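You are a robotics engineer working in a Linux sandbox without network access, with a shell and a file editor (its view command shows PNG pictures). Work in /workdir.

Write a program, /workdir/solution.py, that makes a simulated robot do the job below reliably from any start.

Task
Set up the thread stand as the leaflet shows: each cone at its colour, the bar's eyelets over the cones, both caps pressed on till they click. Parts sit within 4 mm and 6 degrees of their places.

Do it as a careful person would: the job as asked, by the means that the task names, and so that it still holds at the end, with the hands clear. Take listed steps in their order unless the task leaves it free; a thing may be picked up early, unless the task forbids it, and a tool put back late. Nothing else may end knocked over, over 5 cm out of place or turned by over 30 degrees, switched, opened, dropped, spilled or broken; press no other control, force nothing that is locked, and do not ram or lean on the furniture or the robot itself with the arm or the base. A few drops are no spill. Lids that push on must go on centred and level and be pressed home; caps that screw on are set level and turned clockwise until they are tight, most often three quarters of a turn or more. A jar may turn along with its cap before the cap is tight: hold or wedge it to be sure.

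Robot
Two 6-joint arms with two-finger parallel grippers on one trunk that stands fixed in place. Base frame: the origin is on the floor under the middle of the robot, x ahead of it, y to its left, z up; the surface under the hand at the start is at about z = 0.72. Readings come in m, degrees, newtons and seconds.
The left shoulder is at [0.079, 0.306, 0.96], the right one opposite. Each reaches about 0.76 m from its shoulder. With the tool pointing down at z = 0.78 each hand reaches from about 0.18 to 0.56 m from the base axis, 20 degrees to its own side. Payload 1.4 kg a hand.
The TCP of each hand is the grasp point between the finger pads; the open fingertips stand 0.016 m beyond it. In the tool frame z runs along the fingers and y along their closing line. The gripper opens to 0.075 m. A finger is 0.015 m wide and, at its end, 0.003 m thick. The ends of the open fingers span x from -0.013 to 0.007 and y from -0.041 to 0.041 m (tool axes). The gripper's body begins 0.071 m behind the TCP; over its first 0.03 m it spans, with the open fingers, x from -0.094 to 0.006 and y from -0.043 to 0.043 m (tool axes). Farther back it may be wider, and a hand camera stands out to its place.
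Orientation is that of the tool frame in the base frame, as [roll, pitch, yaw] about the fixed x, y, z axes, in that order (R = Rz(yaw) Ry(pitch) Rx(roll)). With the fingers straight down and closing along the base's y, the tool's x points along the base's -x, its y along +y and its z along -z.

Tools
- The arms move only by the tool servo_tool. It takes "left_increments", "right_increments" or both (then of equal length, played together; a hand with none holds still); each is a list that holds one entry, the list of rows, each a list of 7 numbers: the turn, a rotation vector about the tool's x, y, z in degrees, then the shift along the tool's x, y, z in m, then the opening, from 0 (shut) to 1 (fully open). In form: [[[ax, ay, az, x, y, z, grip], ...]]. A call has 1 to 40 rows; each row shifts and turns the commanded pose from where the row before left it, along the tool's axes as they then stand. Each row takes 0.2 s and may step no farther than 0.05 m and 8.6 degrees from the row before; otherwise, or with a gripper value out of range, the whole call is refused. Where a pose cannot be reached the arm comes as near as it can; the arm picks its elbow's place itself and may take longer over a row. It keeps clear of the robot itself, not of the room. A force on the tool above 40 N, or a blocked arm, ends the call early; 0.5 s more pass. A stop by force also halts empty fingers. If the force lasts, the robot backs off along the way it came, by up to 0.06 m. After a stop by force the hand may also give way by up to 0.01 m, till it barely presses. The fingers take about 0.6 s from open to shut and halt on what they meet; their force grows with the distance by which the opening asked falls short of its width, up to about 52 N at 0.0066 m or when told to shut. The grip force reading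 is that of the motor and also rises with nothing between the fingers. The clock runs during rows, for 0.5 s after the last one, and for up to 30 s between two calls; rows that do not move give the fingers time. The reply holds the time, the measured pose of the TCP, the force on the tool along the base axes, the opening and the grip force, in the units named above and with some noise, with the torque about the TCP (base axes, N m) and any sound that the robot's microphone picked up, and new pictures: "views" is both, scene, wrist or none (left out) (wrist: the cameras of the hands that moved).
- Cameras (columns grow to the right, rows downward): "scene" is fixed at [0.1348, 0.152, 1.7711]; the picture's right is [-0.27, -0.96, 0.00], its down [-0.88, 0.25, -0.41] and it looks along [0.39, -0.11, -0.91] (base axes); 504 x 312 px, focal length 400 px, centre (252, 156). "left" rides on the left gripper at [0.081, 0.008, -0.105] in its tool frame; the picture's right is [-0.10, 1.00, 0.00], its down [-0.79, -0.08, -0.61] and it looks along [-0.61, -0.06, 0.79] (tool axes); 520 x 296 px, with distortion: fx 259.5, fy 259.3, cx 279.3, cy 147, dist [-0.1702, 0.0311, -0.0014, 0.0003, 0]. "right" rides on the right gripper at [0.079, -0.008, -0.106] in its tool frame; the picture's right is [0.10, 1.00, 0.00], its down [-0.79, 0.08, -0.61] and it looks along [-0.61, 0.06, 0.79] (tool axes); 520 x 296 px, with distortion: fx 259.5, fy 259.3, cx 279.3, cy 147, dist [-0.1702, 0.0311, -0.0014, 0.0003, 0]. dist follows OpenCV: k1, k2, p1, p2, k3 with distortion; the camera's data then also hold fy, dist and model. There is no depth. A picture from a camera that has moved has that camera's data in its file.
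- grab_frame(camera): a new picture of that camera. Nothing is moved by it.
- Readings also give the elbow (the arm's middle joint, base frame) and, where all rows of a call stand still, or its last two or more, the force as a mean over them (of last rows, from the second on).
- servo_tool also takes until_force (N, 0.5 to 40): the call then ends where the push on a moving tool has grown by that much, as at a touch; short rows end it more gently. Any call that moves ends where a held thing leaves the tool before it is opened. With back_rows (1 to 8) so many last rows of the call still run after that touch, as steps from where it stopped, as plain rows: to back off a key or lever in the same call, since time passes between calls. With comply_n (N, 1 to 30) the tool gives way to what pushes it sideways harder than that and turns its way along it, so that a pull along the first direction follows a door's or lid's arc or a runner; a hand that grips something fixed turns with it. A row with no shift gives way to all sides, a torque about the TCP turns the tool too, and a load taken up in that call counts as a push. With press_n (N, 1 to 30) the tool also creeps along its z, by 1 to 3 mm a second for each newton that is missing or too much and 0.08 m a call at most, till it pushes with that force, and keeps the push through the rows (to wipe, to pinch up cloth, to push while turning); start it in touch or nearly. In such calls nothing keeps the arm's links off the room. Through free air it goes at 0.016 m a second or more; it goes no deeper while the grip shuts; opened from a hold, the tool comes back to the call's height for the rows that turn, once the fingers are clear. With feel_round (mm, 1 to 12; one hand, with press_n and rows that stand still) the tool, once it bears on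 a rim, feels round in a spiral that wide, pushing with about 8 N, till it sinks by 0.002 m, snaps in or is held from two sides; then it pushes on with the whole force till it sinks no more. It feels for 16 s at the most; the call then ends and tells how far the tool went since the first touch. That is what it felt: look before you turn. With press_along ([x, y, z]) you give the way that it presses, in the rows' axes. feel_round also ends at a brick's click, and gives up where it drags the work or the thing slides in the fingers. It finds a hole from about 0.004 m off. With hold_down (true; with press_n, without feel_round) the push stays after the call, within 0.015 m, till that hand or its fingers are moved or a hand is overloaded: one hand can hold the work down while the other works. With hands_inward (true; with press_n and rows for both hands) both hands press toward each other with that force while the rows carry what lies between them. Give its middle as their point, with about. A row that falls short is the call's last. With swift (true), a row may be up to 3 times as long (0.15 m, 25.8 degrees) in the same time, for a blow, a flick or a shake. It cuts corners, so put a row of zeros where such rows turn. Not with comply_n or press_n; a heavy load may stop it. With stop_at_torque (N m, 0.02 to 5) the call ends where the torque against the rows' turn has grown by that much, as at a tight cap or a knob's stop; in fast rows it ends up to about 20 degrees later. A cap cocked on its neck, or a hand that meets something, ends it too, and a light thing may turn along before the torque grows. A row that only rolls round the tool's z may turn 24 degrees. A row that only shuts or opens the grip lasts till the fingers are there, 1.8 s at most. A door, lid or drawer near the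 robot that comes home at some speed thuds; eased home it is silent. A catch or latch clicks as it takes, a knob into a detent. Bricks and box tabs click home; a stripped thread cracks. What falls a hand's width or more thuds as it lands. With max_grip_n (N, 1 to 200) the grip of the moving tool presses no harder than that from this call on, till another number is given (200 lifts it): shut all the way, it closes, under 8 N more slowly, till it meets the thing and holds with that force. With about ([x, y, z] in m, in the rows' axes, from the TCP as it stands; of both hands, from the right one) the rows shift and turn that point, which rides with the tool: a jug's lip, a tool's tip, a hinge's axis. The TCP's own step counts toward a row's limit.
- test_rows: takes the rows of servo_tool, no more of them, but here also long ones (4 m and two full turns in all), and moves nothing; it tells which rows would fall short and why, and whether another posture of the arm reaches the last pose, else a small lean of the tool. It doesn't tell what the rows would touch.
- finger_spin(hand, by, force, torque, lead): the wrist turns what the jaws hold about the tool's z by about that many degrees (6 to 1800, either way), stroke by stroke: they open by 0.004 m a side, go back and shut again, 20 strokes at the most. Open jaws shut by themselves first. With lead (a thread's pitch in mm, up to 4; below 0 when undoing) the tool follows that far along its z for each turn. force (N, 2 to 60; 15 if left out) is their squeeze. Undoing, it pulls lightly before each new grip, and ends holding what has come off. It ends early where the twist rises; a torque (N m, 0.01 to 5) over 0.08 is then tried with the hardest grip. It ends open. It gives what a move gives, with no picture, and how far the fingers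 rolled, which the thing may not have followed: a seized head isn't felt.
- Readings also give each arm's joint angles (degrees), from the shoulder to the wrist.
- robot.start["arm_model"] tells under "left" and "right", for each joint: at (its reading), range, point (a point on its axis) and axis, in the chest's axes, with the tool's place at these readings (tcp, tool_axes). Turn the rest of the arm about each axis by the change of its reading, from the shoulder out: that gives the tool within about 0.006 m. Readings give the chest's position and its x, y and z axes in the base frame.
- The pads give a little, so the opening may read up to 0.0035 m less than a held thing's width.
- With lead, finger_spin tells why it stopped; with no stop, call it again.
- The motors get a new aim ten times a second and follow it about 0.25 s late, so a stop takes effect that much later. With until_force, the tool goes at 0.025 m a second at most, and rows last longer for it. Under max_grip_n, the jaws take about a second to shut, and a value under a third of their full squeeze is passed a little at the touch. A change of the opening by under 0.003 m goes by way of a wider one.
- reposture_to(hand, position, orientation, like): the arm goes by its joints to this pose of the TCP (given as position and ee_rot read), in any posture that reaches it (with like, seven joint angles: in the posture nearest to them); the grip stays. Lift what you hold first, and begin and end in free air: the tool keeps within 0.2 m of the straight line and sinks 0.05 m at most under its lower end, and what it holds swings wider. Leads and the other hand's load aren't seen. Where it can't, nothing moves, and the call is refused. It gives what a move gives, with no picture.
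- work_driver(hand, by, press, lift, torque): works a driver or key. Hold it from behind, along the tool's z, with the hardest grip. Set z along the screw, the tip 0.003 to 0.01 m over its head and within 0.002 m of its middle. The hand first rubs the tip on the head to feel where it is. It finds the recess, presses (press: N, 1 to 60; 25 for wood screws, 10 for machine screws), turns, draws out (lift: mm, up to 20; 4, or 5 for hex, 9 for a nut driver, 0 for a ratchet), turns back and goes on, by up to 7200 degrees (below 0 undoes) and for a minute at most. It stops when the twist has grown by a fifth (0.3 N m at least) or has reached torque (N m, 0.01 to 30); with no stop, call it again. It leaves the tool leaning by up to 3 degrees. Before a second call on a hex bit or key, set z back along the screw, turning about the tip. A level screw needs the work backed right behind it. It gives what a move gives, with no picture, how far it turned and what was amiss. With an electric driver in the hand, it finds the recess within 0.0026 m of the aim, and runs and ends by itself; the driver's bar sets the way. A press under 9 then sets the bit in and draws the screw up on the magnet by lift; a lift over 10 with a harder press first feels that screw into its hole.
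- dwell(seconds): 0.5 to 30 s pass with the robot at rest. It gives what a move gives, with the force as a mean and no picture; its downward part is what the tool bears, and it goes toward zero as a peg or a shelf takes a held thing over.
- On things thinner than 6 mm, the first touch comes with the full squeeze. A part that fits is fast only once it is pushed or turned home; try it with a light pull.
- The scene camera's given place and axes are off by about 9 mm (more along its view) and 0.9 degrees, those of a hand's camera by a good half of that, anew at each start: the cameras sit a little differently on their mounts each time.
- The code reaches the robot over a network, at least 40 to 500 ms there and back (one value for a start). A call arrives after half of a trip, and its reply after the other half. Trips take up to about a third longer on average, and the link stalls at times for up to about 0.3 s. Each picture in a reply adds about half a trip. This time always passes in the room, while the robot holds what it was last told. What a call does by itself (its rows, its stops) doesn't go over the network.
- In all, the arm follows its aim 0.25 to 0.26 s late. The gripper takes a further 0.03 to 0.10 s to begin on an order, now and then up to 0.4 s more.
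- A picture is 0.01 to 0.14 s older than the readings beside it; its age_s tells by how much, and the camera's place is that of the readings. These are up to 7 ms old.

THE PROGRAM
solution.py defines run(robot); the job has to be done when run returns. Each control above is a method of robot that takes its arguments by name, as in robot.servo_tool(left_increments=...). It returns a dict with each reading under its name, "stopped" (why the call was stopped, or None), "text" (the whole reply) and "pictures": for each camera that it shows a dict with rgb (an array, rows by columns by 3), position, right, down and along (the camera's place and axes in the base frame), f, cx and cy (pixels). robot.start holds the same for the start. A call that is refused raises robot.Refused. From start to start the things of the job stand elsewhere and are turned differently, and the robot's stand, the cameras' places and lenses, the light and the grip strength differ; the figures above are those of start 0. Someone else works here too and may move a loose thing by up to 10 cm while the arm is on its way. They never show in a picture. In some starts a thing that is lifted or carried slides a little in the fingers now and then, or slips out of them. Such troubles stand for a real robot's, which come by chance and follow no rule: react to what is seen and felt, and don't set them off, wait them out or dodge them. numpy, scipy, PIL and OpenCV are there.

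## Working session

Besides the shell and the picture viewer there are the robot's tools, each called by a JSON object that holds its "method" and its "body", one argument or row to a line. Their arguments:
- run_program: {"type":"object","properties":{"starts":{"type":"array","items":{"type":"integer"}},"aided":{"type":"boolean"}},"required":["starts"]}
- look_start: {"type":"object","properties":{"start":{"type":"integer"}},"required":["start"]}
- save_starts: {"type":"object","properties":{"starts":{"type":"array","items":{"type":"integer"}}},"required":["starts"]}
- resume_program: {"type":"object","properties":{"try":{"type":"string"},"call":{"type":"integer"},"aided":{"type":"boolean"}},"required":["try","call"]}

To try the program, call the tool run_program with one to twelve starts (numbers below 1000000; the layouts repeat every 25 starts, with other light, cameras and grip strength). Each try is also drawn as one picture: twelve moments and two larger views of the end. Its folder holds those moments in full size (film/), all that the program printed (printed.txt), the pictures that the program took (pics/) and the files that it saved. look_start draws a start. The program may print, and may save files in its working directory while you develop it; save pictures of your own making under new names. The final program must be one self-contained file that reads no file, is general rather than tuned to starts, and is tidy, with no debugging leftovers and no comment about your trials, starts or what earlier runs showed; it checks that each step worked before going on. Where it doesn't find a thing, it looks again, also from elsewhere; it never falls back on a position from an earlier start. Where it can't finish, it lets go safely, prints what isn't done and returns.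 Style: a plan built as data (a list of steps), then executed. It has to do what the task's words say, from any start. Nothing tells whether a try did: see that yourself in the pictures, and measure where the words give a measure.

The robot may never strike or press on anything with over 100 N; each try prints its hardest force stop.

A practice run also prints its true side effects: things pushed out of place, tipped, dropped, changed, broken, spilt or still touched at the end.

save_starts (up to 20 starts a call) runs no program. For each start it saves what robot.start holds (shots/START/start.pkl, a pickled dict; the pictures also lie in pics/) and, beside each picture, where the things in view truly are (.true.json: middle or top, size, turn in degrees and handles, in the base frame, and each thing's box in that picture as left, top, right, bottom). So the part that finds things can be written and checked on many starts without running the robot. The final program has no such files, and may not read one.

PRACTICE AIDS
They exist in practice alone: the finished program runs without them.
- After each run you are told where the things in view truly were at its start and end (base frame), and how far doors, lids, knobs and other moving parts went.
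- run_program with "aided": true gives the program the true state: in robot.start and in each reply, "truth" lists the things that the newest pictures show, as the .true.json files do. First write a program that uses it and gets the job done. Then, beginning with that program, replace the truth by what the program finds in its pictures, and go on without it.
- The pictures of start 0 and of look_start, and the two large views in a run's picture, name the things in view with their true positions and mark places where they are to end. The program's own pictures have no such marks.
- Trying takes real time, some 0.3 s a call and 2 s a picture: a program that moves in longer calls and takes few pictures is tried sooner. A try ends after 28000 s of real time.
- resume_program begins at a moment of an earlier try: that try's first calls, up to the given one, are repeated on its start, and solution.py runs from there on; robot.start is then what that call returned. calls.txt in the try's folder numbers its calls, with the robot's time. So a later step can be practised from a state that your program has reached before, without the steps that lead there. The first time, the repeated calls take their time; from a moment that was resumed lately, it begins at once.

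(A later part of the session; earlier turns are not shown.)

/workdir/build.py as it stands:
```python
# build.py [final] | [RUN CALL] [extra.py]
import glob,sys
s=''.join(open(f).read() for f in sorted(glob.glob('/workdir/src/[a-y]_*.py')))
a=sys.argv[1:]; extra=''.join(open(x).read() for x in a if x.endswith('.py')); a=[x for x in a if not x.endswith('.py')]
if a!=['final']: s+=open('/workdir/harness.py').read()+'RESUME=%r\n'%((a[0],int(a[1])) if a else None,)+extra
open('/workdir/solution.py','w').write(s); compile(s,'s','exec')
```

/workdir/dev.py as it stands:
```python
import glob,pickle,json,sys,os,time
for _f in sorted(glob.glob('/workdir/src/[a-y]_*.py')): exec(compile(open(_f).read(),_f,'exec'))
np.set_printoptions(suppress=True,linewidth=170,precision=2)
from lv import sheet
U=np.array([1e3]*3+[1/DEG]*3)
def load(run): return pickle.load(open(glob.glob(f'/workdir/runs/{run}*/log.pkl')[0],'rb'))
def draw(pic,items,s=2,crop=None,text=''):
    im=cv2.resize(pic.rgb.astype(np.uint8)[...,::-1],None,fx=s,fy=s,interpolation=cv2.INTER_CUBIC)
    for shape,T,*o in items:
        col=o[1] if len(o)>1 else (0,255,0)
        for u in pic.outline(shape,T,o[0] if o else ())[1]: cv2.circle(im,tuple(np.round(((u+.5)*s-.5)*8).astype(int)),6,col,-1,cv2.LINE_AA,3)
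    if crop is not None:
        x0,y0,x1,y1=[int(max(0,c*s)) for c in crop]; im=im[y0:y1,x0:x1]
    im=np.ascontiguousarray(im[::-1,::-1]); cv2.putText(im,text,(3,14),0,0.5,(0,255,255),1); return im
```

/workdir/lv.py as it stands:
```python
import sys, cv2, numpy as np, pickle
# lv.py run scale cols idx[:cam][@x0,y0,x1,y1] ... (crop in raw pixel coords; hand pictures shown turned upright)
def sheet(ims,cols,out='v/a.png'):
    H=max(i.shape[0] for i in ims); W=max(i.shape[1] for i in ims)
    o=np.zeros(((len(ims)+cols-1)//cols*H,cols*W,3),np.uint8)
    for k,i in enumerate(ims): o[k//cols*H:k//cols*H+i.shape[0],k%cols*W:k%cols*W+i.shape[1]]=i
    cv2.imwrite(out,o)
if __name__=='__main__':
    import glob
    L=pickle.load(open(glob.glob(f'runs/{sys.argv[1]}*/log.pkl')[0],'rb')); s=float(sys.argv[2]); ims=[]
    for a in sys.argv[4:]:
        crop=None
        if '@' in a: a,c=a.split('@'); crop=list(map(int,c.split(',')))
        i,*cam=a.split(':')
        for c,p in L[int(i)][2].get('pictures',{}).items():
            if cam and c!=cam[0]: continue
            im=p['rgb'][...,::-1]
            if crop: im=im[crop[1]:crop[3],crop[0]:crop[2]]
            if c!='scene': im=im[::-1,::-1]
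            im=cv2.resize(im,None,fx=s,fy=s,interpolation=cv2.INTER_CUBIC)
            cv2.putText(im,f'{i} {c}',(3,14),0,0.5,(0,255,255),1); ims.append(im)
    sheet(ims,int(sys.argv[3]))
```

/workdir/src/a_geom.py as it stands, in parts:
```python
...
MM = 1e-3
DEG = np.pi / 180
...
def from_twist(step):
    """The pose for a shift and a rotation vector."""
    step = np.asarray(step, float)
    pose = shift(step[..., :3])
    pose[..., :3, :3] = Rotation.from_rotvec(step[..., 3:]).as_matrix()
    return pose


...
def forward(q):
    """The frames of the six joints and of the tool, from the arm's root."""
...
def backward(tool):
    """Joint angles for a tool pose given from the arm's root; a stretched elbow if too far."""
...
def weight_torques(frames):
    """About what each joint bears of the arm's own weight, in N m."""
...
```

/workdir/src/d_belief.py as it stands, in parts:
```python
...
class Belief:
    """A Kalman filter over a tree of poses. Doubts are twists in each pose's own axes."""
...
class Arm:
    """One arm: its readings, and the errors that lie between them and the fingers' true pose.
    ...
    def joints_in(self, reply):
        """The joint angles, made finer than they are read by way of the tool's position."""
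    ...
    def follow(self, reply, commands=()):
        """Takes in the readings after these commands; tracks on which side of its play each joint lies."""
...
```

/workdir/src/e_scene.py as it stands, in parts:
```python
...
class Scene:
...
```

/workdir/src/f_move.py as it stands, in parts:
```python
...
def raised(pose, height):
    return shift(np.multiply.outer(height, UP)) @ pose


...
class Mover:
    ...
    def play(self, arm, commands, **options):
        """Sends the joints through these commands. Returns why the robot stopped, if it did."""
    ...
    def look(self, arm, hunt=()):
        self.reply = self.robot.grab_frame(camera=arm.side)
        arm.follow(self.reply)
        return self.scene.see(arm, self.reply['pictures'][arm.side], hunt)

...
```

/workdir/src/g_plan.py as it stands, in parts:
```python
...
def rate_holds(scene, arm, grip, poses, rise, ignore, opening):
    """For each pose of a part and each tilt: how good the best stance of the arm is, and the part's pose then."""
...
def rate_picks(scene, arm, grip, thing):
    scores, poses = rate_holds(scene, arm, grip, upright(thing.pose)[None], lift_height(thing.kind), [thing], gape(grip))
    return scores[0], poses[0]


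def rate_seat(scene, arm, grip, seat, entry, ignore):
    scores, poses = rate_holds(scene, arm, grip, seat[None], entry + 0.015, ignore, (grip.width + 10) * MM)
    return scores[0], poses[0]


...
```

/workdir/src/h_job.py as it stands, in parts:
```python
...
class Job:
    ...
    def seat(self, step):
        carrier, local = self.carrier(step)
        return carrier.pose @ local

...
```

```bash
cd /workdir && python - <<'E'
import re
s=open('src/g_plan.py').read()
s=s.replace("rate_holds(scene, arm, grip, seat[None], entry + 0.015, ignore,","rate_holds(scene, arm, grip, raised(seat, 8 * MM)[None], entry + 7 * MM, ignore,")
s=s.replace("return scores[0], poses[0]\n\n\ndef direct_choice","return scores[0], raised(poses[0], -8 * MM)\n\n\ndef direct_choice")
open('src/g_plan.py','w').write(s)
E
timeout 500 python t12.py 008_start0 009_start8 2>&1 | tail -30; ls runs
```

```text
008_start0 [0.5  0.02 0.72]
   pad 0 D right  2.45 tilt 35 az 8 45  0.4s ;   pad 1 D right  2.54 tilt 25 az -10 39  0.3s ;   pad 2 D right  2.54 tilt 15 az -17 33  0.2s ;   pad 3 D right  2.45 tilt 35 az -2 26  0.2s ;
   holder 0 D left  2.80 tilt 25 az -51 -21  0.4s ;   holder 1 D right  2.80 tilt 25 az 5 39  0.3s ;   holder 2 D right  2.80 tilt 25 az -2 33  0.3s ;   holder 3 D right  2.80 tilt 25 az -15 26  0.2s ;
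   cone 3 D left  2.71 tilt 35 az 7 -41  0.2s ;   cone 2 D left  2.80 tilt 25 az -3 -36  0.2s ;   cone 1 D left  2.80 tilt 25 az 14 -29  0.2s ;   cone 0 D left  2.80 tilt 25 az -1 -21  0.2s ;
   mast 1 D left (0, 0, 148) 2.80 tilt 50 az -0 -35  0.3s ;   mast 0 D left (0, 0, 148) 2.80 tilt 50 az 7 -22  0.2s ;
   bar 0 D left (-31, 37.5, 7.6) 2.80 tilt 25 az 8 0  0.1s ;
   cap 0 D left  2.71 tilt 30 az -61 -22  0.2s ;   cap 1 D right  2.67 tilt 35 az -3 27  0.1s ;
009_start8 [ 0.46 -0.03  0.72]
   pad 0 D right  2.54 tilt 25 az 4 44  0.3s ;   pad 1 D right  2.54 tilt 15 az -27 38  0.2s ;   pad 2 D right  2.41 tilt 40 az -7 31  0.2s ;  FAIL Step(part='pad', index=3, height=12.0, entry=69) []

   holder 0 D right  2.80 tilt 25 az -0 44  0.3s ;   holder 1 D right  2.80 tilt 25 az -2 38  0.3s ;   holder 2 D right  2.77 tilt 25 az -22 31  0.2s ;   holder 3 D right  2.75 tilt 15 az -11 22  0.2s ;
   cone 3 D left  2.75 tilt 35 az 1 -48  0.2s ;   cone 2 D right  2.80 tilt 25 az 64 31  0.2s ;   cone 1 D left  2.80 tilt 25 az -12 -36  0.2s ;   cone 0 D left  2.80 tilt 25 az -3 -29  0.2s ;
   mast 1 D left (0, 0, 148) 2.80 tilt 50 az -6 -42  0.3s ;   mast 0 D left (0, 0, 148) 2.80 tilt 50 az 1 -29  0.2s ;
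   bar 0 D right (-31, -37.5, 7.6) 2.80 tilt 25 az 3 0  0.1s ;
   cap 0 D right  2.67 tilt 35 az -11 38  0.2s ;   cap 1 D right  2.76 tilt 25 az -6 24  0.1s ;
002_start1
004_start14
005_start14
005_start39
006_start14
007_start14
008_start0
009_start13
009_start19
009_start4
009_start7
009_start8
009_start9
```

```bash
cd /workdir && python build.py && echo ok
```

```text
ok
```

{"method": "run_program", "body": {
  "starts": [25]
}}

```text
start 25: the program ran to its end; ended at 7 s after 3 calls; force stops 0; side effects: none; picture: runs/010_start25/film.png
truly, at the start (base frame, m): cone pad middle [0.54, -0.237, 0.724], turned 31.0 degrees; cone holder middle [0.47, -0.268, 0.735], turned 163.0 degrees; thread cone middle [0.498, 0.286, 0.767], turned 118.0 degrees; cone pad middle [0.445, -0.421, 0.724], turned 57.0 degrees; cone holder middle [0.391, -0.107, 0.735], turned 99.0 degrees; thread cone middle [0.357, 0.369, 0.767], turned 132.0 degrees; cone pad middle [0.35, -0.355, 0.724], turned -176.0 degrees; cone holder middle [0.54, -0.43, 0.735], turned -156.0 degrees; thread cone middle [0.401, 0.282, 0.767], turned -85.0 degrees; cone pad middle [0.689, -0.33, 0.724], turned 105.0 degrees; cone holder middle [0.52, -0.317, 0.735], turned -89.0 degrees; thread cone middle [0.515, 0.418, 0.767], turned 159.0 degrees; mast middle [0.622, 0.364, 0.817], turned -7.0 degrees; mast middle [0.614, 0.292, 0.817], turned -7.0 degrees; guide bar middle [0.389, 0.1, 0.726], turned -82.0 degrees; mast cap middle [0.36, -0.231, 0.728], turned 17.0 degrees
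truly, at the end (base frame, m): cone pad middle [0.54, -0.237, 0.724], turned 31.0 degrees; cone holder middle [0.47, -0.268, 0.735], turned 163.0 degrees; thread cone middle [0.498, 0.286, 0.767], turned 118.0 degrees; cone pad middle [0.445, -0.421, 0.724], turned 57.0 degrees; cone holder middle [0.391, -0.107, 0.735], turned 99.0 degrees; thread cone middle [0.357, 0.369, 0.767], turned 132.0 degrees; cone pad middle [0.35, -0.355, 0.724], turned -176.0 degrees; cone holder middle [0.54, -0.43, 0.735], turned -156.0 degrees; thread cone middle [0.401, 0.282, 0.767], turned -85.0 degrees; cone pad middle [0.689, -0.33, 0.724], turned 105.0 degrees; cone holder middle [0.52, -0.317, 0.735], turned -89.0 degrees; thread cone middle [0.515, 0.418, 0.767], turned 159.0 degrees; mast middle [0.622, 0.364, 0.817], turned -7.0 degrees; mast middle [0.614, 0.292, 0.817], turned -7.0 degrees; guide bar middle [0.389, 0.1, 0.726], turned -82.0 degrees; mast cap middle [0.36, -0.231, 0.728], turned 17.0 degrees
ENDED BY KeyError('right_joint angles')
```

```bash
cd /workdir && cat runs/010_start25/out.txt; cat runs/010_start25/calls.txt; python - <<'E'
import pickle
L=pickle.load(open('runs/010_start25/log.pkl','rb'))
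for n,k,r in L[1:]: print(n,list(r.keys())); print(r['text'][:1500])
E
```

```text
Traceback (most recent call last):
  File "solution.py", line 1757, in run
    job.work()
    ~~~~~~~~^^
  File "solution.py", line 1699, in work
    self.survey()
    ~~~~~~~~~~~^^
  File "solution.py", line 1455, in survey
    self.tour(arm, VIEWS[arm.side])
    ~~~~~~~~~^^^^^^^^^^^^^^^^^^^^^^
  File "solution.py", line 1450, in tour
    self.mover.look(arm, WANTED)
    ~~~~~~~~~~~~~~~^^^^^^^^^^^^^
  File "solution.py", line 1159, in look
    arm.follow(self.reply)
    ~~~~~~~~~~^^^^^^^^^^^^
  File "solution.py", line 818, in follow
    q, motor, last = self.joints_in(reply), self.q, self.q
                     ~~~~~~~~~~~~~~^^^^^^^
  File "solution.py", line 777, in joints_in
    q = np.radians(reply[self.side + '_joint angles'])[[0, 1, 3, 4, 5, 6]] + np.radians([0, 0, -13.77, 13.79, -90, 0])
                   ~~~~~^^^^^^^^^^^^^^^^^^^^^^^^^^^^^
KeyError: 'right_joint angles'
3 END real=7
1 2.7 s servo_tool
2 6.2 s servo_tool
3 6.5 s grab_frame
servo_tool ['stopped', 'text', 'time', 'left_position', 'left_ee_rot', 'left_wrist_force', 'left_mean force', 'left_ft_torque', 'left_opening', 'left_gripper_force', 'left_joint angles', 'left_elbow', 'right_position', 'right_ee_rot', 'right_wrist_force', 'right_mean force', 'right_ft_torque', 'right_opening', 'right_gripper_force', 'right_joint angles', 'right_elbow', "left joints allow a turn about the tool's z of", 'chest position', 'chest axes']
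time: 2.7
left_position: [0.2701, 0.3078, 1.0007]
left_ee_rot: [-179.8, 0.6, 179.8]
left_wrist_force: [2.9, 1.1, 1.2]
left_mean force: [4.14, 1.07, 1.88]
left_ft_torque: [0.03, -0.07, -0.04]
left_opening: 0.0752
left_gripper_force: 0.0
left_joint angles: [-1.9, -4.3, 0.0, 104.0, 79.8, 89.7, -2.1]
left_elbow: [0.0568, 0.2992, 1.2199]
right_position: [0.2943, -0.3167, 0.949]
right_ee_rot: [-179.4, 0.6, -179.3]
right_wrist_force: [0.4, 0.9, -0.1]
right_mean force: [0.09, 0.05, 0.05]
right_ft_torque: [0.01, -0.01, -0.01]
right_opening: 0.075
right_gripper_force: 0.1
right_joint angles: [-2.9, 1.4, 0.0, 110.2, 67.8, 90.6, -3.6]
right_elbow: [0.0869, -0.301, 1.2238]
left joints allow a turn about the tool's z of: [120.0, -130.0]
chest position: [0.0001, 0.0002, 0.96]
chest axes: [[1.0, 0.0, 0.0], [0.0, 1.0, 0.0], [0.0, 0.0, 1.0]]
servo_tool ['stopped', 'text', 'time', 'left_position', 'left_ee_rot', 'left_wrist_force', 'left_mean force', 'left_ft_torque', 'left_opening', 'left_gripper_force', 'left_joint angles', 'left_elbow', 'right_position', 'right_ee_rot', 'right_wrist_force', 'right_mean force', 'right_ft_torque', 'right_opening', 'right_gripper_force', 'right_joint angles', 'right_elbow', "right joints allow a turn about the tool's z of", 'chest position', 'chest axes']
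time: 6.2
left_position: [0.2699, 0.3077, 1.0006]
left_ee_rot: [-179.8, 0.6, 179.8]
left_wrist_force: [3.3, 0.5, 1.2]
left_mean force: [3.26, 1.34, 1.17]
left_ft_torque: [0.09, -0.05, 0.0]
left_opening: 0.0752
left_gripper_force: 0.0
left_joint angles: [-1.9, -4.4, 0.0, 104.0, 79.8, 89.7, -2.1]
left_elbow: [0.0568, 0.2992, 1.2199]
right_position: [0.3593, -0.1286, 0.9678]
right_ee_rot: [179.8, -0.2, -150.3]
right_wrist_force: [-4.3, -4.2, -2.6]
right_mean force: [-6.55, -4.71, -3.23]
right_ft_torque: [0.03, -0.1, 0.01]
right_opening: 0.075
right_gripper_force: 0.1
right_joint angles: [29.7, 26.5, 0.0, 74.6, 79.1, 89.8, 0.0]
right_elbow: [0.1802, -0.2301, 1.1983]
right joints allow a turn about the tool's z of: [120.0, -120.0]
chest position: [0.0001, 0.0002, 0.96]
chest axes: [[1.0, 0.0, 0.0], [0.0, 1.0, 0.0], [0.0, 0.0, 1.0]]
grab_frame ['stopped', 'text', 'taken']
taken
```

```bash
cd /workdir && python - <<'E'
s=open('src/f_move.py').read()
s=s.replace("""        self.reply = self.robot.grab_frame(camera=arm.side)
        arm.follow(self.reply)
""","""        self.play(arm, [arm.command], views='wrist')
""")
open('src/f_move.py','w').write(s)
E
python build.py
```

```text
(no output)
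```

{"method": "run_program", "body": {
  "starts": [25]
}}

```text
start 25: the program ran to its end; ended at 595 s after 241 calls; force stops 0; side effects: none; picture: runs/011_start25/film.png
truly, at the start (base frame, m): cone pad middle [0.54, -0.237, 0.724], turned 31.0 degrees; cone holder middle [0.47, -0.268, 0.735], turned 163.0 degrees; thread cone middle [0.498, 0.286, 0.767], turned 118.0 degrees; cone pad middle [0.445, -0.421, 0.724], turned 57.0 degrees; cone holder middle [0.391, -0.107, 0.735], turned 99.0 degrees; thread cone middle [0.357, 0.369, 0.767], turned 132.0 degrees; cone pad middle [0.35, -0.355, 0.724], turned -176.0 degrees; cone holder middle [0.54, -0.43, 0.735], turned -156.0 degrees; thread cone middle [0.401, 0.282, 0.767], turned -85.0 degrees; cone pad middle [0.689, -0.33, 0.724], turned 105.0 degrees; cone holder middle [0.52, -0.317, 0.735], turned -89.0 degrees; thread cone middle [0.515, 0.418, 0.767], turned 159.0 degrees; mast middle [0.622, 0.364, 0.817], turned -7.0 degrees; mast middle [0.614, 0.292, 0.817], turned -7.0 degrees; guide bar middle [0.389, 0.1, 0.726], turned -82.0 degrees; mast cap middle [0.36, -0.231, 0.728], turned 17.0 degrees
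truly, at the end (base frame, m): cone pad middle [0.507, 0.133, 0.738], turned 69.0 degrees; cone holder middle [0.507, 0.058, 0.757], turned -164.0 degrees; thread cone middle [0.498, 0.286, 0.767], turned 118.0 degrees; cone pad middle [0.506, 0.058, 0.738], turned 114.0 degrees; cone holder middle [0.507, 0.132, 0.757], turned 112.0 degrees; thread cone middle [0.357, 0.369, 0.767], turned 132.0 degrees; cone pad middle [0.506, -0.017, 0.738], turned -133.0 degrees; cone holder middle [0.507, -0.093, 0.757], turned -116.0 degrees; thread cone middle [0.401, 0.282, 0.767], turned -85.0 degrees; cone pad middle [0.507, -0.092, 0.738], turned 133.0 degrees; cone holder middle [0.507, -0.017, 0.757], turned -54.0 degrees; thread cone middle [0.515, 0.418, 0.767], turned 159.0 degrees; mast middle [0.622, 0.364, 0.817], turned -7.0 degrees; mast middle [0.614, 0.292, 0.817], turned -7.0 degrees; guide bar middle [0.389, 0.1, 0.726], turned -82.0 degrees; mast cap middle [0.36, -0.231, 0.728], turned 17.0 degrees
ENDED BY Mishap('the fingers did not get round the white cone')
```

```bash
cd /workdir && cat runs/011_start25/out.txt | cut -c1-200
```

```text
3 view (0.36, -0.13, 0.97, 30, 0) ['pad', 'blue cone', 'brown cone', 'red cone', 'rack', 'cap']
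5 view (0.4, -0.04, 0.93, 25, 5) ['pad', 'blue cone', 'brown cone', 'red cone', 'rack', 'cap']
7 view (0.46, -0.3, 0.92, 0, 10) ['pad', 'blue cone', 'brown cone', 'red cone', 'rack', 'cap']
9 view (0.33, -0.33, 0.94, -25, 0) ['blue cone', 'brown cone', 'red cone', 'rack']
11 view (0.33, -0.29, 0.97, 0, -5) ['blue cone', 'brown cone', 'red cone', 'rack']
14 view (0.36, 0.15, 0.99, -25, 0) ['brown cone']
16 view (0.42, 0.15, 0.98, 25, 25) ['brown cone']
18 view (0.42, 0.3, 0.99, 5, 20) ['brown cone']
20 view (0.3, 0.33, 0.98, 20, 5) []
22 view (0.31, 0.29, 1.02, 0, 0) []
22 CHECKPOINT t=90 real=114
22 == Step(part='pad', index=0, height=12.0, entry=69) True right (0, 0, 7.8) score 2.45 tilt 35 [ 0.53 -0.23  0.72] az 8.131219543302732 45.135312210186974
27 grasp off [-1.97  0.71 -0.61]
28 grasp off [3.14 1.27 2.28]
29 grasp off [ 0.85 -0.95 -0.64]
30 opening 50.9
33 held True [ 0.73 -0.65  0.89 -2.46 -0.69  1.6 ]
35 held True [ 0.66 -0.72  0.89 -2.51 -0.13  1.64]
35 aim [-1.43  0.54 15.63] 0.7 deg
36 aim [-1.47 -1.09  0.25] 0.6 deg
37 aim [-2.36  0.58  0.64] 0.7 deg
38 aim [ 0.18 -0.29  4.74] 0.3 deg
39 held True [ 0.68 -0.74  0.86 -2.54 -0.07  1.63]
39 aim [ 0.54 -0.69  4.65] 0.3 deg
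40 aim [-1.   -1.01  0.02] 0.5 deg
41 aim [-0.05 -1.45  1.73] 0.5 deg
42 aim [-1.02 -0.21  1.57] 0.4 deg
43 aim [0.94 0.81 0.32] 0.2 deg
44 aim [-1.54 -0.31 -3.05] 0.5 deg
45 aim [ 1.05 -0.03  5.58] 0.4 deg
46 aim [-1.93 -2.05 -1.71] 0.8 deg
47 aim [-1.51  0.09  0.62] 0.6 deg
49 engage 9.874511068195257 [-0.07 -1.01 -9.87] [-1.5, -1.6, 1.8]
50 lower [-0.47  0.89  4.22]
51 lower [0.05 0.44 4.33]
53 pushed -3.320850118721353
56 seated True [-0.11  0.24  1.15  0.14 -0.13 -0.  ]
56 CHECKPOINT t=168 real=212
56 == Step(part='pad', index=1, height=12.0, entry=69) True right (0, 0, 7.8) score 2.54 tilt 25 [ 0.44 -0.42  0.72] az -17.35693145789247 39.69311445527078
61 grasp off [-1.73  0.09 -0.47]
62 grasp off [ 1.12  0.66 -0.25]
63 opening 48.800000000000004
66 held True [-3.33 -0.13  1.36 -0.94 -0.1   0.59]
68 held True [-3.37 -0.12  1.45 -0.99 -0.18  0.6 ]
68 aim [-0.68  0.86 18.46] 0.2 deg
69 aim [-0.82 -0.87  2.95] 0.4 deg
70 held True [-3.38 -0.15  1.48 -1.01 -0.32  0.61]
70 aim [-0.92 -0.94  2.74] 0.4 deg
71 aim [-0.92 -0.94  2.74] 0.4 deg
72 aim [1.26 0.19 1.66] 0.5 deg
73 aim [-1.36 -0.9   2.81] 0.4 deg
74 aim [-0.67 -0.3   3.23] 0.3 deg
75 aim [-0.14  0.01  3.48] 0.2 deg
76 engage 10.167230410375483 [  0.12   0.22 -10.17] [1.0, 0.4, 1.9]
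77 lower [-1.72 -0.51  0.99]
80 seated True [-0.45  0.66  0.75  0.01 -0.33  0.  ]
80 CHECKPOINT t=225 real=281
80 == Step(part='pad', index=2, height=12.0, entry=69) True right (0, 0, 7.8) score 2.54 tilt 15 [ 0.34 -0.35  0.72] az -10.552810812172781 33.29208537992217
85 grasp off [ 1.16  0.36 -0.47]
86 opening 51.2
89 held True [-1.24  0.33  1.57  1.41  1.36 -0.83]
91 held True [-1.05  0.3   1.57  1.43 -0.04 -0.82]
91 aim [-0.07 -1.04 18.04] 0.1 deg
92 aim [-1.26 -1.22  2.99] 0.6 deg
93 aim [-1.68 -0.56 -2.64] 0.5 deg
94 aim [-1.   -0.19  2.02] 0.3 deg
95 held True [-1.05  0.3   1.61  1.48 -0.14 -0.84]
95 aim [-1.3   0.53  2.63] 0.3 deg
96 aim [-0.91  0.39  2.59] 0.2 deg
97 aim [-0.01 -0.69  2.59] 0.4 deg
98 aim [0.39 0.87 0.55] 0.1 deg
99 aim [-2.35 -0.54  0.39] 0.5 deg
100 aim [-0.22  0.03  3.85] 0.2 deg
101 engage 11.912933724528395 [ -0.94  -0.57 -11.91] [-4.6, -2.8, 2.9]
102 lower [-1.14  0.51  2.62]
103 lower [-0.86  0.43  2.61]
106 seated True [-0.6   0.67  0.95 -0.17 -0.11  0.  ]
106 CHECKPOINT t=287 real=362
106 == Step(part='pad', index=3, height=12.0, entry=69) True right (0, 0, 7.8) score 2.45 tilt 35 [ 0.68 -0.32  0.72] az -2.1960491395017323 25.85217219191156
111 grasp off [-0.73 -0.21 -0.93]
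112 opening 48.599999999999994
115 held True [-0.02 -0.4   0.81 -1.63  0.19  0.83]
117 held True [ 0.04 -0.41  0.73 -1.62  0.1   0.81]
117 aim [ 0.21  1.01 21.09] 0.7 deg
118 aim [-1.79 -1.16  2.83] 0.7 deg
119 aim [-0.89  0.05  2.59] 0.2 deg
120 held True [ 0.07 -0.41  0.67 -1.62  0.02  0.8 ]
120 aim [-0.87 -0.11  2.81] 0.2 deg
121 aim [ 0.83 -0.03  2.3 ] 0.6 deg
122 aim [-1.72  0.21  1.01] 0.3 deg
123 aim [-1.04  0.86  4.42] 0.2 deg
124 aim [-1.04 -1.27  2.39] 0.5 deg
125 aim [-1.26 -0.09  2.27] 0.3 deg
126 aim [ 0.06 -0.94  2.45] 0.2 deg
127 aim [-0.35 -0.55  1.86] 0.2 deg
128 aim [0.74 1.15 2.23] 0.3 deg
130 engage 9.671683724687519 [-1.   -1.1  -9.67] [1.9, 0.6, 2.5]
131 lower [-1.15  0.76  1.63]
132 lower [-0.35 -0.01  1.46]
135 seated True [-0.04  0.28  0.86  0.12 -0.11  0.  ]
135 CHECKPOINT t=350 real=441
135 == Step(part='holder', index=0, height=20.0, entry=61) True right (0, 0, 17) score 2.72 tilt 40 [ 0.38 -0.1   0.72] az 31.425327976553437 45.15933544698664
140 grasp off [-0.91 -0.99 -1.59]
141 opening 24.6
144 held True [ 1.81  0.07  0.32  0.5  -0.07 -0.47]
146 held True [ 1.81  0.09  0.32  0.58 -0.52 -0.55]
146 aim [ 2.49 -1.02 17.29] 0.6 deg
147 aim [-1.91 -0.79  3.68] 0.7 deg
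148 aim [-0.21 -0.42  4.45] 0.3 deg
149 held True [ 1.76  0.09  0.33  0.59 -0.47 -0.55]
149 aim [ 0.27 -1.4   3.88] 0.5 deg
150 aim [-0.04  0.55  4.5 ] 0.6 deg
151 engage 5.984894872192115 [-0.41  0.6  -5.98] [-4.6, -5.2, 3.1]
152 engage 7.144860254857832 [-0.7   0.43 -7.14] [-4.9, -6.9, 4.1]
153 lower [-0.87 -0.82 -0.18]
156 seated True [-0.03 -0.03  0.38  0.04  0.21 -0.  ]
156 CHECKPOINT t=396 real=505
156 == Step(part='holder', index=1, height=20.0, entry=61) True right (0, 0, 17) score 2.80 tilt 25 [ 0.46 -0.26  0.72] az 5.041648444244314 39.741800811773246
161 grasp off [-1.    0.46 -1.34]
162 opening 24.6
165 held True [-3.31 -0.16  1.43 -0.75 -0.78  0.23]
167 held True [-3.34 -0.17  1.49 -0.59 -1.13  0.14]
167 aim [-2.91 -0.72 13.83] 1.3 deg
168 aim [-0.54 -1.3   4.83] 0.3 deg
169 held True [-3.45 -0.18  1.52 -0.55 -0.23  0.12]
169 aim [-0.49 -1.24  5.27] 0.3 deg
170 aim [0.39 1.05 5.7 ] 0.3 deg
171 aim [-0.53 -0.47  5.34] 0.3 deg
172 aim [1.07 0.72 7.79] 0.6 deg
173 aim [-1.56 -1.52  7.66] 0.5 deg
174 aim [-1.2  -1.1   9.16] 0.5 deg
175 aim [-2.67 -0.04  1.81] 0.6 deg
176 aim [ 1.24 -1.42  0.86] 0.2 deg
177 aim [-2.34 -0.47 -1.03] 0.7 deg
179 engage 11.95575576240282 [ -0.93  -0.95 -11.96] [-1.2, -2.0, 1.9]
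180 lower [-1.22 -0.33  0.33]
183 seated True [ 0.02  0.62 -0.08  0.73  0.22 -0.  ]
183 CHECKPOINT t=457 real=578
183 == Step(part='holder', index=2, height=20.0, entry=61) True right (0, 0, 17) score 2.80 tilt 25 [ 0.51 -0.31  0.72] az -1.6533292198590972 33.35534250230624
188 grasp off [-1.99 -0.94 -1.52]
189 grasp off [2.59 1.71 1.16]
190 grasp off [-1.72  0.5  -0.47]
191 grasp off [-0.89 -0.6  -0.45]
192 opening 26.5
195 held True [ 0.43  0.18  0.99  0.69 -1.12  0.84]
197 held True [ 0.33  0.18  0.95  0.84 -0.43  0.76]
197 aim [-0.14  0.9  18.61] 0.9 deg
198 aim [-1.11 -0.67  3.98] 0.5 deg
199 held True [ 0.32  0.19  0.96  0.9  -0.51  0.73]
199 aim [-1.27 -0.47  3.82] 0.5 deg
200 aim [-0.02  0.47  3.03] 0.1 deg
201 engage 10.435691443906657 [ -0.61   0.14 -10.44] [1.5, -0.1, 2.2]
202 lower [-1.04  0.2   0.81]
205 seated True [-0.55  0.49  0.91  0.26  0.33 -0.  ]
205 CHECKPOINT t=508 real=628
205 == Step(part='holder', index=3, height=20.0, entry=61) True right (0, 0, 17) score 2.80 tilt 25 [ 0.53 -0.43  0.72] az -14.838874057646017 25.890275116312324
210 grasp off [-1.04 -0.86 -0.63]
211 opening 26.3
214 held True [-0.98  0.1   1.7   0.55 -0.79 -0.16]
216 held True [-0.86  0.08  1.5   0.68  0.09 -0.22]
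216 aim [-0.46  2.14 17.17] 1.0 deg
217 aim [-0.4  -1.19  4.84] 0.4 deg
218 held True [-0.84  0.08  1.6   0.55 -0.35 -0.16]
218 aim [-0.69 -0.61  4.83] 0.4 deg
219 aim [-0.77  2.1   3.44] 0.1 deg
220 aim [-0.36  1.03  2.36] 0.2 deg
221 aim [ 0.39 -0.74  1.42] 0.7 deg
222 aim [-0.78  1.6   5.49] 0.6 deg
223 aim [-0.66 -0.17  2.86] 0.4 deg
224 aim [-0.82 -0.29  2.29] 0.4 deg
225 aim [-0.81 -0.27  2.18] 0.5 deg
226 aim [1.76 0.57 2.61] 0.4 deg
228 engage 9.701696435655437 [-1.46  0.18 -9.7 ] [1.2, -0.2, 2.4]
229 lower [-0.54 -0.72  0.84]
232 seated True [-0.76 -0.22  1.11 -0.   -0.05  0.  ]
232 CHECKPOINT t=567 real=687
232 == Step(part='cone', index=2, height=20.0, entry=61) True right (0, 0, 60) score 2.67 tilt 50 [0.39 0.28 0.72] az 60.881094690037294 33.356438055068175
237 grasp off [-10.89 -19.68  -2.04]
238 grasp off [-11.09 -20.85  -3.44]
239 grasp off [-12.36 -19.47  -3.81]
240 grasp off [-11.16 -20.42  -3.8 ]
Traceback (most recent call last):
  File "solution.py", line 1756, in run
    job.work()
    ~~~~~~~~^^
  File "solution.py", line 1702, in work
    self.advance(steps)
    ~~~~~~~~~~~~^^^^^^^
  File "solution.py", line 1690, in advance
    self.pick(thing, choice)
    ~~~~~~~~~^^^^^^^^^^^^^^^
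  File "solution.py", line 1530, in pick
    raise Mishap(f'the fingers did not get round the {thing.kind}')
<run_path>.Mishap: the fingers did not get round the white cone
241 END real=710
```

View /workdir/runs/011_start25/film.png

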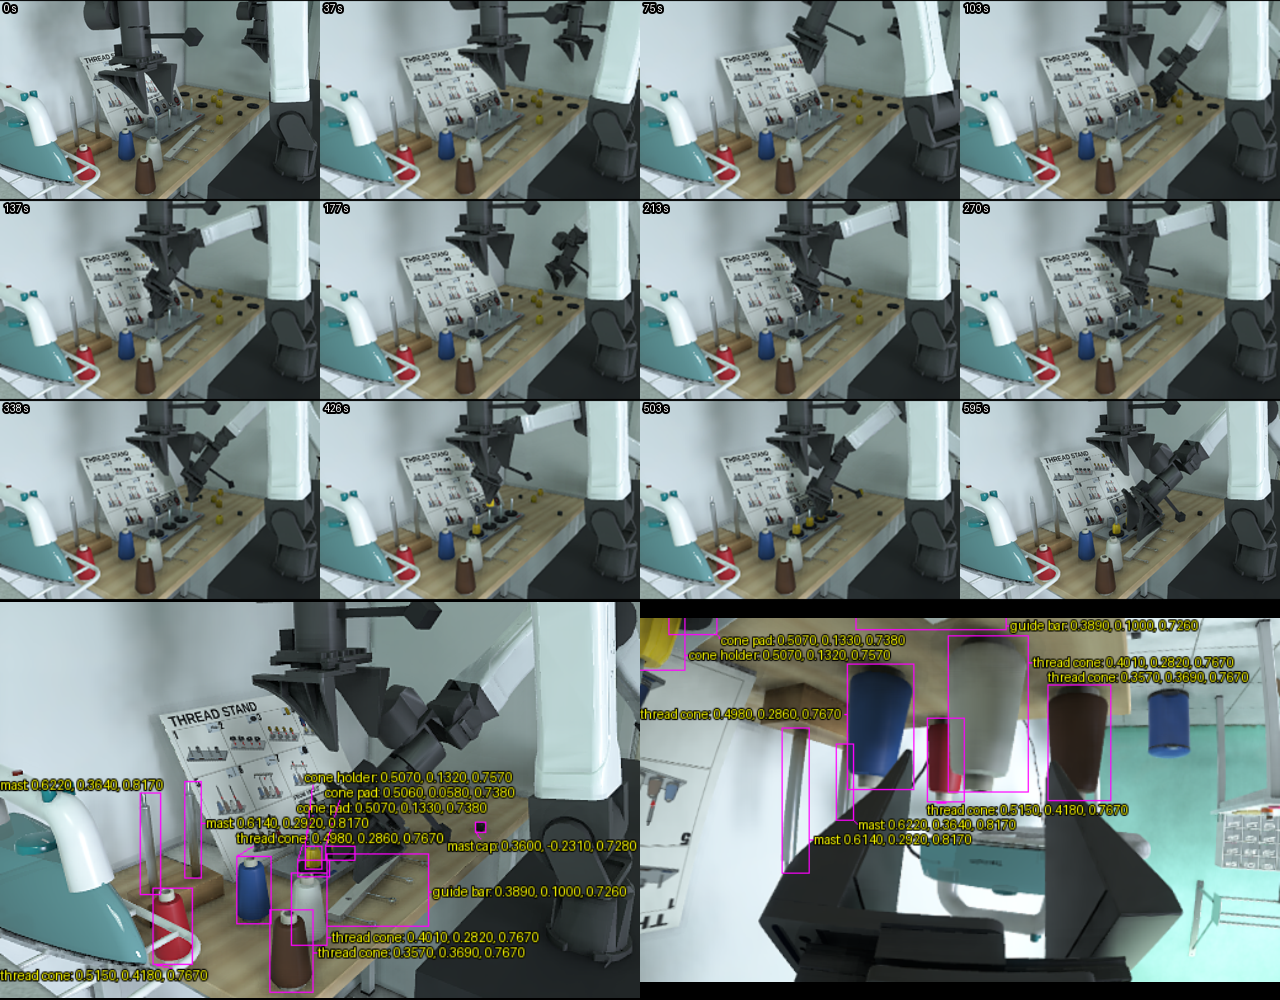

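```bash
cd /workdir && cat > rl.py <<'E'
# rl.py RUN n... : readings of calls
import pickle,sys,glob,numpy as np
L=pickle.load(open(glob.glob(f'/workdir/runs/{sys.argv[1]}*/log.pkl')[0],'rb'))
first=int(open(glob.glob(f'/workdir/runs/{sys.argv[1]}*/out.txt')[0]).read().strip().split('\n')[-1].split()[0])-len(L)+1
known=('time','left_','right_','chest','left joints','right joints')
for a in sys.argv[2:]:
    lo,*hi=a.split('-')
    for i in range(int(lo),int((hi or [lo])[0])+1):
        n,k,r=L[i-first]; s=[x[:-11] for x in k if x.endswith('_increments')][0]
        print(i,'t=%.1f'%r['time'],s,len(k[s+'_increments'][0]),'rows',{x:y for x,y in k.items() if 'incr' not in x},r[s+'_position'],r[s+'_joint angles'],'F',r.get(s+'_mean force',r[s+'_wrist_force']),'op',r[s+'_opening'],r[s+'_gripper_force'],[l for l in r['text'].split('\n') if not l.startswith(known)])
E
python rl.py 011 232-241; python - <<'E'
import pickle,collections
L=pickle.load(open('/workdir/runs/011_start25/log.pkl','rb'))
rows=sum(len(k.get('left_increments',k.get('right_increments'))[0]) for n,k,r in L[1:])
print(rows*0.2,len(L)*0.5,sum('views' in k for n,k,r in L))
t=0;acc=collections.Counter()
for n,k,r in L[1:]:
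    m=len(k.get('left_increments',k.get('right_increments'))[0]); acc['pic' if 'views' in k else 'mv']+=r['time']-t-m*.2-.5; t=r['time']
print(acc)
E
```

```text
232 t=566.7 right 1 rows {'views': 'wrist'} [0.4969, -0.0929, 0.7998] [26.0, 41.8, 0.0, 90.9, 21.0, 92.0, 0.5] F [4.23, 1.59, -2.29] op 0.0383 0.0 []
233 t=574.5 right 34 rows {} [0.3727, 0.2502, 0.8369] [60.5, 54.5, 0.0, 71.6, 1.2, 90.5, 0.0] F [-6.2, -13.5, 1.9] op 0.0603 0.1 ['right hand out of reach, approached as far as the arm can: row 30 (row 30: the arm would meet the other arm; short by 0.007 m and 0.0 degrees)']
234 t=575.6 right 1 rows {'views': 'wrist'} [0.3725, 0.2503, 0.8369] [60.5, 54.5, 0.0, 71.6, 1.2, 90.5, 0.0] F [-3.5, -7.37, 0.58] op 0.0603 0.0 []
235 t=578.9 right 12 rows {} [0.3798, 0.2626, 0.7983] [60.6, 62.4, 0.0, 65.0, 0.7, 90.9, 0.4] F [-1.4, -4.4, 0.8] op 0.0603 0.0 []
236 t=579.8 right 1 rows {'views': 'wrist'} [0.3797, 0.2627, 0.7982] [60.6, 62.4, 0.0, 65.0, 0.7, 90.9, 0.4] F [-2.52, -5.75, 1.49] op 0.0603 0.1 []
237 t=583.0 right 11 rows {} [0.382, 0.2675, 0.7858] [60.6, 65.3, 0.0, 62.3, 0.5, 90.9, 0.7] F [-3.7, -7.1, 1.0] op 0.0603 0.0 []
238 t=585.5 right 9 rows {} [0.3819, 0.2664, 0.7844] [60.6, 65.3, 0.0, 62.4, 0.7, 91.1, 0.2] F [-4.5, -8.7, 1.1] op 0.0603 0.1 []
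239 t=588.0 right 9 rows {} [0.3802, 0.268, 0.7841] [60.7, 65.4, 0.0, 62.3, 0.5, 90.6, 0.6] F [-4.2, -7.6, 1.6] op 0.0603 0.1 []
240 t=590.7 right 9 rows {} [0.3849, 0.265, 0.7842] [60.4, 65.4, 0.0, 62.2, 0.7, 91.0, 0.0] F [-4.0, -7.7, 2.2] op 0.0603 0.1 []
241 t=594.6 right 16 rows {} [0.3658, 0.2278, 0.8273] [60.2, 51.0, 0.0, 79.8, -2.1, 90.9, -0.1] F [1.8, 5.6, -2.5] op 0.0603 0.1 []
339.0 121.0 68
Counter({'mv': 117.6, 'pic': 17.50000000000003})
```

```bash
cd /workdir && cat > lag.py <<'E'
exec(open("dev.py").read())
def series(run):
    L=load(run); S=Scene.__new__(Scene); S.belief=Belief(); A={s:Arm(s,L[0][2],S.belief) for s in ('right','left')}
    cmd={s:forward(a.q)[6] for s,a in A.items()}; out=[]
    for i,(n,k,r) in enumerate(L[1:],1):
        s=[x[:-11] for x in k if x.endswith('_increments')][0]; a=A[s]; cs=[backward(cmd[s])]
        for row in k[s+'_increments'][0]:
            cmd[s]=cmd[s]@from_twist(np.r_[row[3:6],np.array(row[:3])*DEG]); cs.append(backward(cmd[s]))
        q=a.joints_in(r); out.append((i,s,a.q.copy(),q,np.array(cs),'views' in k)); a.q=q
    return out
if __name__=='__main__':
    O=series(sys.argv[1])
    for i,s,q0,q,cs,v in O:
        if int(sys.argv[2])<=i<=int(sys.argv[3]): print(i,s[0],'L' if v else len(cs)-1,'dq',(q-q0)/DEG,'dc',(cs[-1]-cs[0])/DEG,'lag',(cs[-1]-q)/DEG)
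E
python lag.py 011 34 49; python lag.py 011 166 179;  python lag.py 011 186 191
```

```text
34 r 29 dq [ 36.37  24.81 -65.18  39.81  -3.69   1.77] dc [ 36.96  26.49 -64.21  38.9   -3.85   2.16] lag [ 0.31  0.36  0.8  -0.74 -0.13  0.07]
35 r L dq [0.01 0.   0.01 0.   0.   0.  ] dc [0. 0. 0. 0. 0. 0.] lag [ 0.3   0.35  0.79 -0.75 -0.13  0.07]
36 r 6 dq [ 0.14  0.61  2.19 -2.42  0.89 -0.43] dc [ 0.06  0.69  2.18 -2.62  1.49 -0.95] lag [ 0.22  0.43  0.78 -0.94  0.47 -0.46]
37 r 10 dq [-0.37 -0.11  0.23 -0.36 -0.71  0.5 ] dc [-0.79 -0.   -0.24  0.23 -1.44  1.  ] lag [-0.2   0.54  0.31 -0.35 -0.26  0.04]
38 r 10 dq [-0.01 -0.05 -0.82  0.65  0.74 -0.59] dc [ 0.   -0.01  0.01 -0.02  1.46 -0.89] lag [-0.18  0.59  1.14 -1.02  0.46 -0.26]
39 r L dq [-0.    0.03 -0.03  0.03 -0.    0.  ] dc [0. 0. 0. 0. 0. 0.] lag [-0.18  0.56  1.17 -1.04  0.47 -0.26]
40 r 3 dq [-0.08  0.14  0.73 -0.58 -0.73 -0.08] dc [ 0.    0.   -0.    0.   -1.49 -0.  ] lag [-0.1   0.42  0.43 -0.46 -0.29 -0.19]
41 r 10 dq [ 0.31  0.08 -0.6   0.49  0.49 -0.18] dc [ 0.64  0.11 -0.22  0.17  1.3  -0.25] lag [ 0.23  0.45  0.82 -0.78  0.51 -0.26]
42 r 3 dq [ 0.05 -0.06  0.1  -0.1  -0.63 -0.06] dc [ 0.   -0.    0.   -0.25 -1.58  0.  ] lag [ 0.17  0.51  0.72 -0.94 -0.44 -0.2 ]
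43 r 3 dq [ 0.07  0.44 -0.38 -0.41  0.61  0.03] dc [-0.   -0.    0.   -0.23  1.37 -0.  ] lag [ 0.11  0.06  1.09 -0.75  0.32 -0.23]
44 r 10 dq [-0.26 -0.26  1.17 -0.49 -0.45  0.29] dc [-0.56  0.01 -0.01  0.49 -1.28  0.84] lag [-0.19  0.33 -0.09  0.22 -0.52  0.33]
45 r 11 dq [-0.05 -0.25 -1.38  1.19  0.58 -0.47] dc [-0.07 -0.01 -0.   -0.01  1.44 -0.96] lag [-0.21  0.58  1.29 -0.98  0.34 -0.16]
46 r 3 dq [-0.08  0.19  1.02 -0.39 -0.59 -0.08] dc [ 0.   -0.    0.    1.55 -1.33  0.  ] lag [-0.12  0.38  0.27  0.96 -0.4  -0.08]
47 r 11 dq [-0.01 -0.05 -0.25 -0.14 -0.31  0.53] dc [-0.04  0.03 -0.07 -1.5  -0.27  0.66] lag [-0.15  0.46  0.45 -0.41 -0.36  0.05]
48 r 10 dq [ 0.22 -0.12  0.08  0.31  0.67 -0.48] dc [ 0.34 -0.02  0.05 -0.04  1.51 -0.78] lag [-0.04  0.56  0.42 -0.75  0.48 -0.25]
49 r 9 dq [ 0.07  0.46  1.71 -2.63 -0.05 -0.01] dc [ 0.17  0.95  1.52 -2.03  0.09  0.13] lag [ 0.06  1.05  0.23 -0.15  0.61 -0.11]
166 r 27 dq [ 34.61  29.38 -71.43  41.95  -1.09  -0.32] dc [ 35.14  28.65 -69.38  40.05  -0.51   0.23] lag [ 0.3  -1.74  1.35 -1.35  0.06  0.02]
167 r L dq [ 0.01 -0.01 -0.01 -0.    0.    0.  ] dc [0. 0. 0. 0. 0. 0.] lag [ 0.29 -1.74  1.36 -1.35  0.06  0.01]
168 r 6 dq [ 0.11 -0.98  4.09 -4.12  0.96 -0.32] dc [ 0.11 -0.48  3.15 -3.54  1.4  -0.66] lag [ 0.29 -1.24  0.42 -0.77  0.5  -0.33]
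169 r L dq [ 0.01 -0.01 -0.    0.01 -0.01 -0.04] dc [0. 0. 0. 0. 0. 0.] lag [ 0.27 -1.23  0.42 -0.78  0.51 -0.28]
170 r 3 dq [ 0.08 -0.02  0.06 -0.54 -0.3  -0.01] dc [-0.   -0.    0.   -0.26 -1.45 -0.  ] lag [ 0.2  -1.21  0.36 -0.51 -0.64 -0.27]
171 r 3 dq [ 0.02 -0.06  0.1   0.31  0.4   0.01] dc [0.   0.   0.   1.15 1.57 0.  ] lag [ 0.18 -1.15  0.26  0.33  0.52 -0.28]
172 r 3 dq [ 0.03 -0.09 -0.3  -0.11  0.13 -0.03] dc [ 0.   -0.    0.   -0.91  0.    0.  ] lag [ 0.14 -1.06  0.55 -0.48  0.39 -0.26]
173 r 3 dq [-0.01 -0.09  0.01  0.83  0.02  0.04] dc [ 0.   -0.    0.    1.18 -0.   -0.  ] lag [ 0.15 -0.98  0.54 -0.12  0.38 -0.29]
174 r 3 dq [ 0.02 -0.02 -0.28  0.19 -0.02 -0.04] dc [-0.    0.   -0.   -0.78  0.   -0.  ] lag [ 0.13 -0.95  0.82 -1.09  0.39 -0.26]
175 r 5 dq [-0.35  0.74  0.29 -0.61 -0.67  0.44] dc [-0.84  2.29  0.28 -0.57 -1.64  0.87] lag [-0.35  0.6   0.81 -1.04 -0.57  0.17]
176 r 3 dq [-0.21  0.12  0.13 -0.64  0.68  0.27] dc [ 0.    0.   -0.   -0.47  1.83  0.  ] lag [-0.14  0.48  0.68 -0.87  0.58 -0.11]
177 r 10 dq [ 0.47 -0.08  0.49 -0.02 -0.41  0.79] dc [ 0.86 -0.05 -0.21  0.67 -1.22  0.75] lag [ 0.25  0.5  -0.02 -0.18 -0.24 -0.14]
178 r 11 dq [ 0.07  0.05 -0.65  0.55  0.78 -0.3 ] dc [ 0.04 -0.01  0.02  0.    1.47 -0.52] lag [ 0.22  0.44  0.66 -0.73  0.46 -0.37]
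179 r 10 dq [ 0.07  1.    1.05 -1.84  0.1  -0.01] dc [ 0.01  1.01  1.79 -2.3   0.07  0.16] lag [ 0.15  0.45  1.4  -1.18  0.43 -0.2 ]
186 r 9 dq [-0.22  6.   -1.7  -5.26 -0.92  0.88] dc [-0.08  6.05 -2.01 -5.3  -1.56  1.03] lag [-0.2   0.64 -0.1  -0.53 -0.4   0.03]
187 r L dq [-0.    0.01 -0.   -0.01 -0.    0.  ] dc [ 0. -0.  0.  0.  0.  0.] lag [-0.2   0.63 -0.1  -0.53 -0.4   0.03]
188 r 7 dq [ 0.37  2.28 -0.05 -1.78  0.51 -0.58] dc [ 0.9   2.46 -0.58 -1.89  1.48 -1.11] lag [ 0.33  0.81 -0.62 -0.63  0.57 -0.5 ]
189 r 4 dq [ 0.08 -0.09 -0.51 -0.21 -0.78  0.46] dc [ 0.09 -1.89 -0.17 -0.11 -1.47  1.06] lag [ 0.34 -0.99 -0.29 -0.53 -0.12  0.1 ]
190 r 4 dq [ 0.03 -0.14  0.59  0.22  0.39 -0.6 ] dc [ 0.   -0.05  1.13  1.1   1.48 -1.06] lag [ 0.31 -0.91  0.25  0.35  0.97 -0.37]
191 r 4 dq [-0.2   0.09 -0.03 -0.23  0.74  0.94] dc [-0.63  1.98 -0.98 -0.94  0.3   1.12] lag [-0.12  0.98 -0.7  -0.36  0.53 -0.19]
```

```bash
cd /workdir && cat > lag2.py <<'E'
exec(open("lag.py").read().split("if __name__")[0])
import matplotlib; matplotlib.use('Agg'); import matplotlib.pyplot as plt
fig,ax=plt.subplots(2,3,figsize=(15,8)); ax=ax.ravel()
for run in sys.argv[1:]:
  O=[o for o in series(run) if not(run=='011' and o[0]>=233)]
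  for j in range(6):
    P=[]
    for i,s,q0,q,cs,v in O:
        c=cs[:,j]; d=np.diff(c); nz=np.flatnonzero(np.abs(d)>1e-5)
        if not len(nz): continue
        sg=np.sign(d[nz[-1]]); k=nz[-1]
        while k>0 and d[k-1]*sg>-1e-5: k-=1
        run_=(c[-1]-c[k])/DEG
        if abs(run_)>3.0 and abs(q[j]-q0[j])>1*DEG: P.append((weight_torques(forward(q))[j] if j in (1,2,3) else q[j]/DEG,(c[-1]-q[j])/DEG,sg,s=='left'))
    P=np.array(P); ax[j].scatter(P[:,0],P[:,1],c=np.where(P[:,2]>0,'r','b'),s=np.where(P[:,3],60,12)); ax[j].set_title(f'q{j+1}'); ax[j].grid(True)
plt.tight_layout(); plt.savefig('v/a.png',dpi=75)
E
python lag2.py 011 2>&1 | tail -3
```

```text
    import matplotlib; matplotlib.use('Agg'); import matplotlib.pyplot as plt
    ^^^^^^^^^^^^^^^^^
ModuleNotFoundError: No module named 'matplotlib'
```

```bash
cd /workdir && cat > lag2.py <<'E'
exec(open("lag.py").read().split("if __name__")[0])
O=[]
for run in sys.argv[1:]: O+=[o for o in series(run) if not(run=='011' and o[0]>=233)]
for j in range(6):
    P=[]
    for i,s,q0,q,cs,v in O:
        c=cs[:,j]; d=np.diff(c); nz=np.flatnonzero(np.abs(d)>1e-5)
        if not len(nz): continue
        sg=np.sign(d[nz[-1]]); k=nz[-1]
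        while k>0 and d[k-1]*sg>-1e-5: k-=1
        run_=(c[-1]-c[k])/DEG
        if abs(run_)>2.5 and abs(q[j]-q0[j])>1*DEG: P.append((weight_torques(forward(q))[j],(c[-1]-q[j])/DEG,sg,s=='left',abs(run_)))
    P=np.array(P)
    for sg in (1,-1):
        p=P[(P[:,2]==sg)&(P[:,3]==0)]
        if len(p)<3: continue
        A=np.c_[np.ones(len(p)),p[:,0]-p[:,0].mean()]; c=np.linalg.lstsq(A,p[:,1],rcond=None)[0]
        print(f'q{j+1}',sg,len(p),'mean %.2f sd %.2f | torque %.1f±%.1f slope %.2f sd %.2f'%(p[:,1].mean(),p[:,1].std(),p[:,0].mean(),p[:,0].std(),c[1],(p[:,1]-A@c).std()),np.percentile(p[:,1],[10,30,50,70,90]),'left',P[(P[:,2]==sg)&(P[:,3]==1)][:,1])
E
python lag2.py 011 2>&1
```

```text
q1 1 10 mean 0.30 sd 0.07 | torque 0.0±0.0 slope 0.00 sd 0.07 [0.22 0.28 0.3  0.31 0.37] left [0.31 0.26]
q1 -1 8 mean -0.35 sd 0.09 | torque 0.0±0.0 slope 0.00 sd 0.09 [-0.48 -0.35 -0.32 -0.29 -0.27] left [-0.16 -0.16 -0.3 ]
q2 1 35 mean 0.80 sd 0.25 | torque 9.5±2.0 slope 0.03 sd 0.24 [0.53 0.68 0.77 0.9  1.11] left [0.74 0.57]
q2 -1 24 mean -1.08 sd 0.31 | torque 8.6±2.4 slope -0.12 sd 0.13 [-1.45 -1.3  -1.09 -0.84 -0.67] left [-0.95 -0.7  -0.81 -0.66]
q3 1 29 mean 0.78 sd 0.48 | torque 4.6±0.5 slope 0.42 sd 0.43 [0.2  0.42 0.79 1.01 1.31] left [0.61 0.19 0.37 0.45]
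q3 -1 12 mean -0.43 sd 0.49 | torque 4.5±0.7 slope 0.07 sd 0.49 [-1.02 -0.65 -0.43 -0.36  0.12] left [-0.73 -0.66]
q4 1 23 mean 0.37 sd 0.34 | torque 0.5±0.3 slope -0.29 sd 0.33 [-0.13  0.22  0.47  0.61  0.74] left [0.47 0.68 0.59 0.82]
q4 -1 43 mean -0.98 sd 0.47 | torque 0.6±0.2 slope -0.98 sd 0.43 [-1.52 -1.18 -0.94 -0.73 -0.42] left [-0.42 -0.57]
q5 1 4 mean 0.43 sd 0.20 | torque -0.0±0.0 slope 32.68 sd 0.05 [0.25 0.28 0.37 0.49 0.66] left [0.57]
q6 1 4 mean 0.37 sd 0.21 | torque 0.0±0.0 slope 314.76 sd 0.08 [0.15 0.17 0.37 0.57 0.58] left [0.4  0.23]
q6 -1 3 mean -0.10 sd 0.08 | torque 0.0±0.0 slope 97.55 sd 0.07 [-0.19 -0.14 -0.1  -0.06 -0.02] left [-0.49 -0.14 -0.56 -0.07]
```

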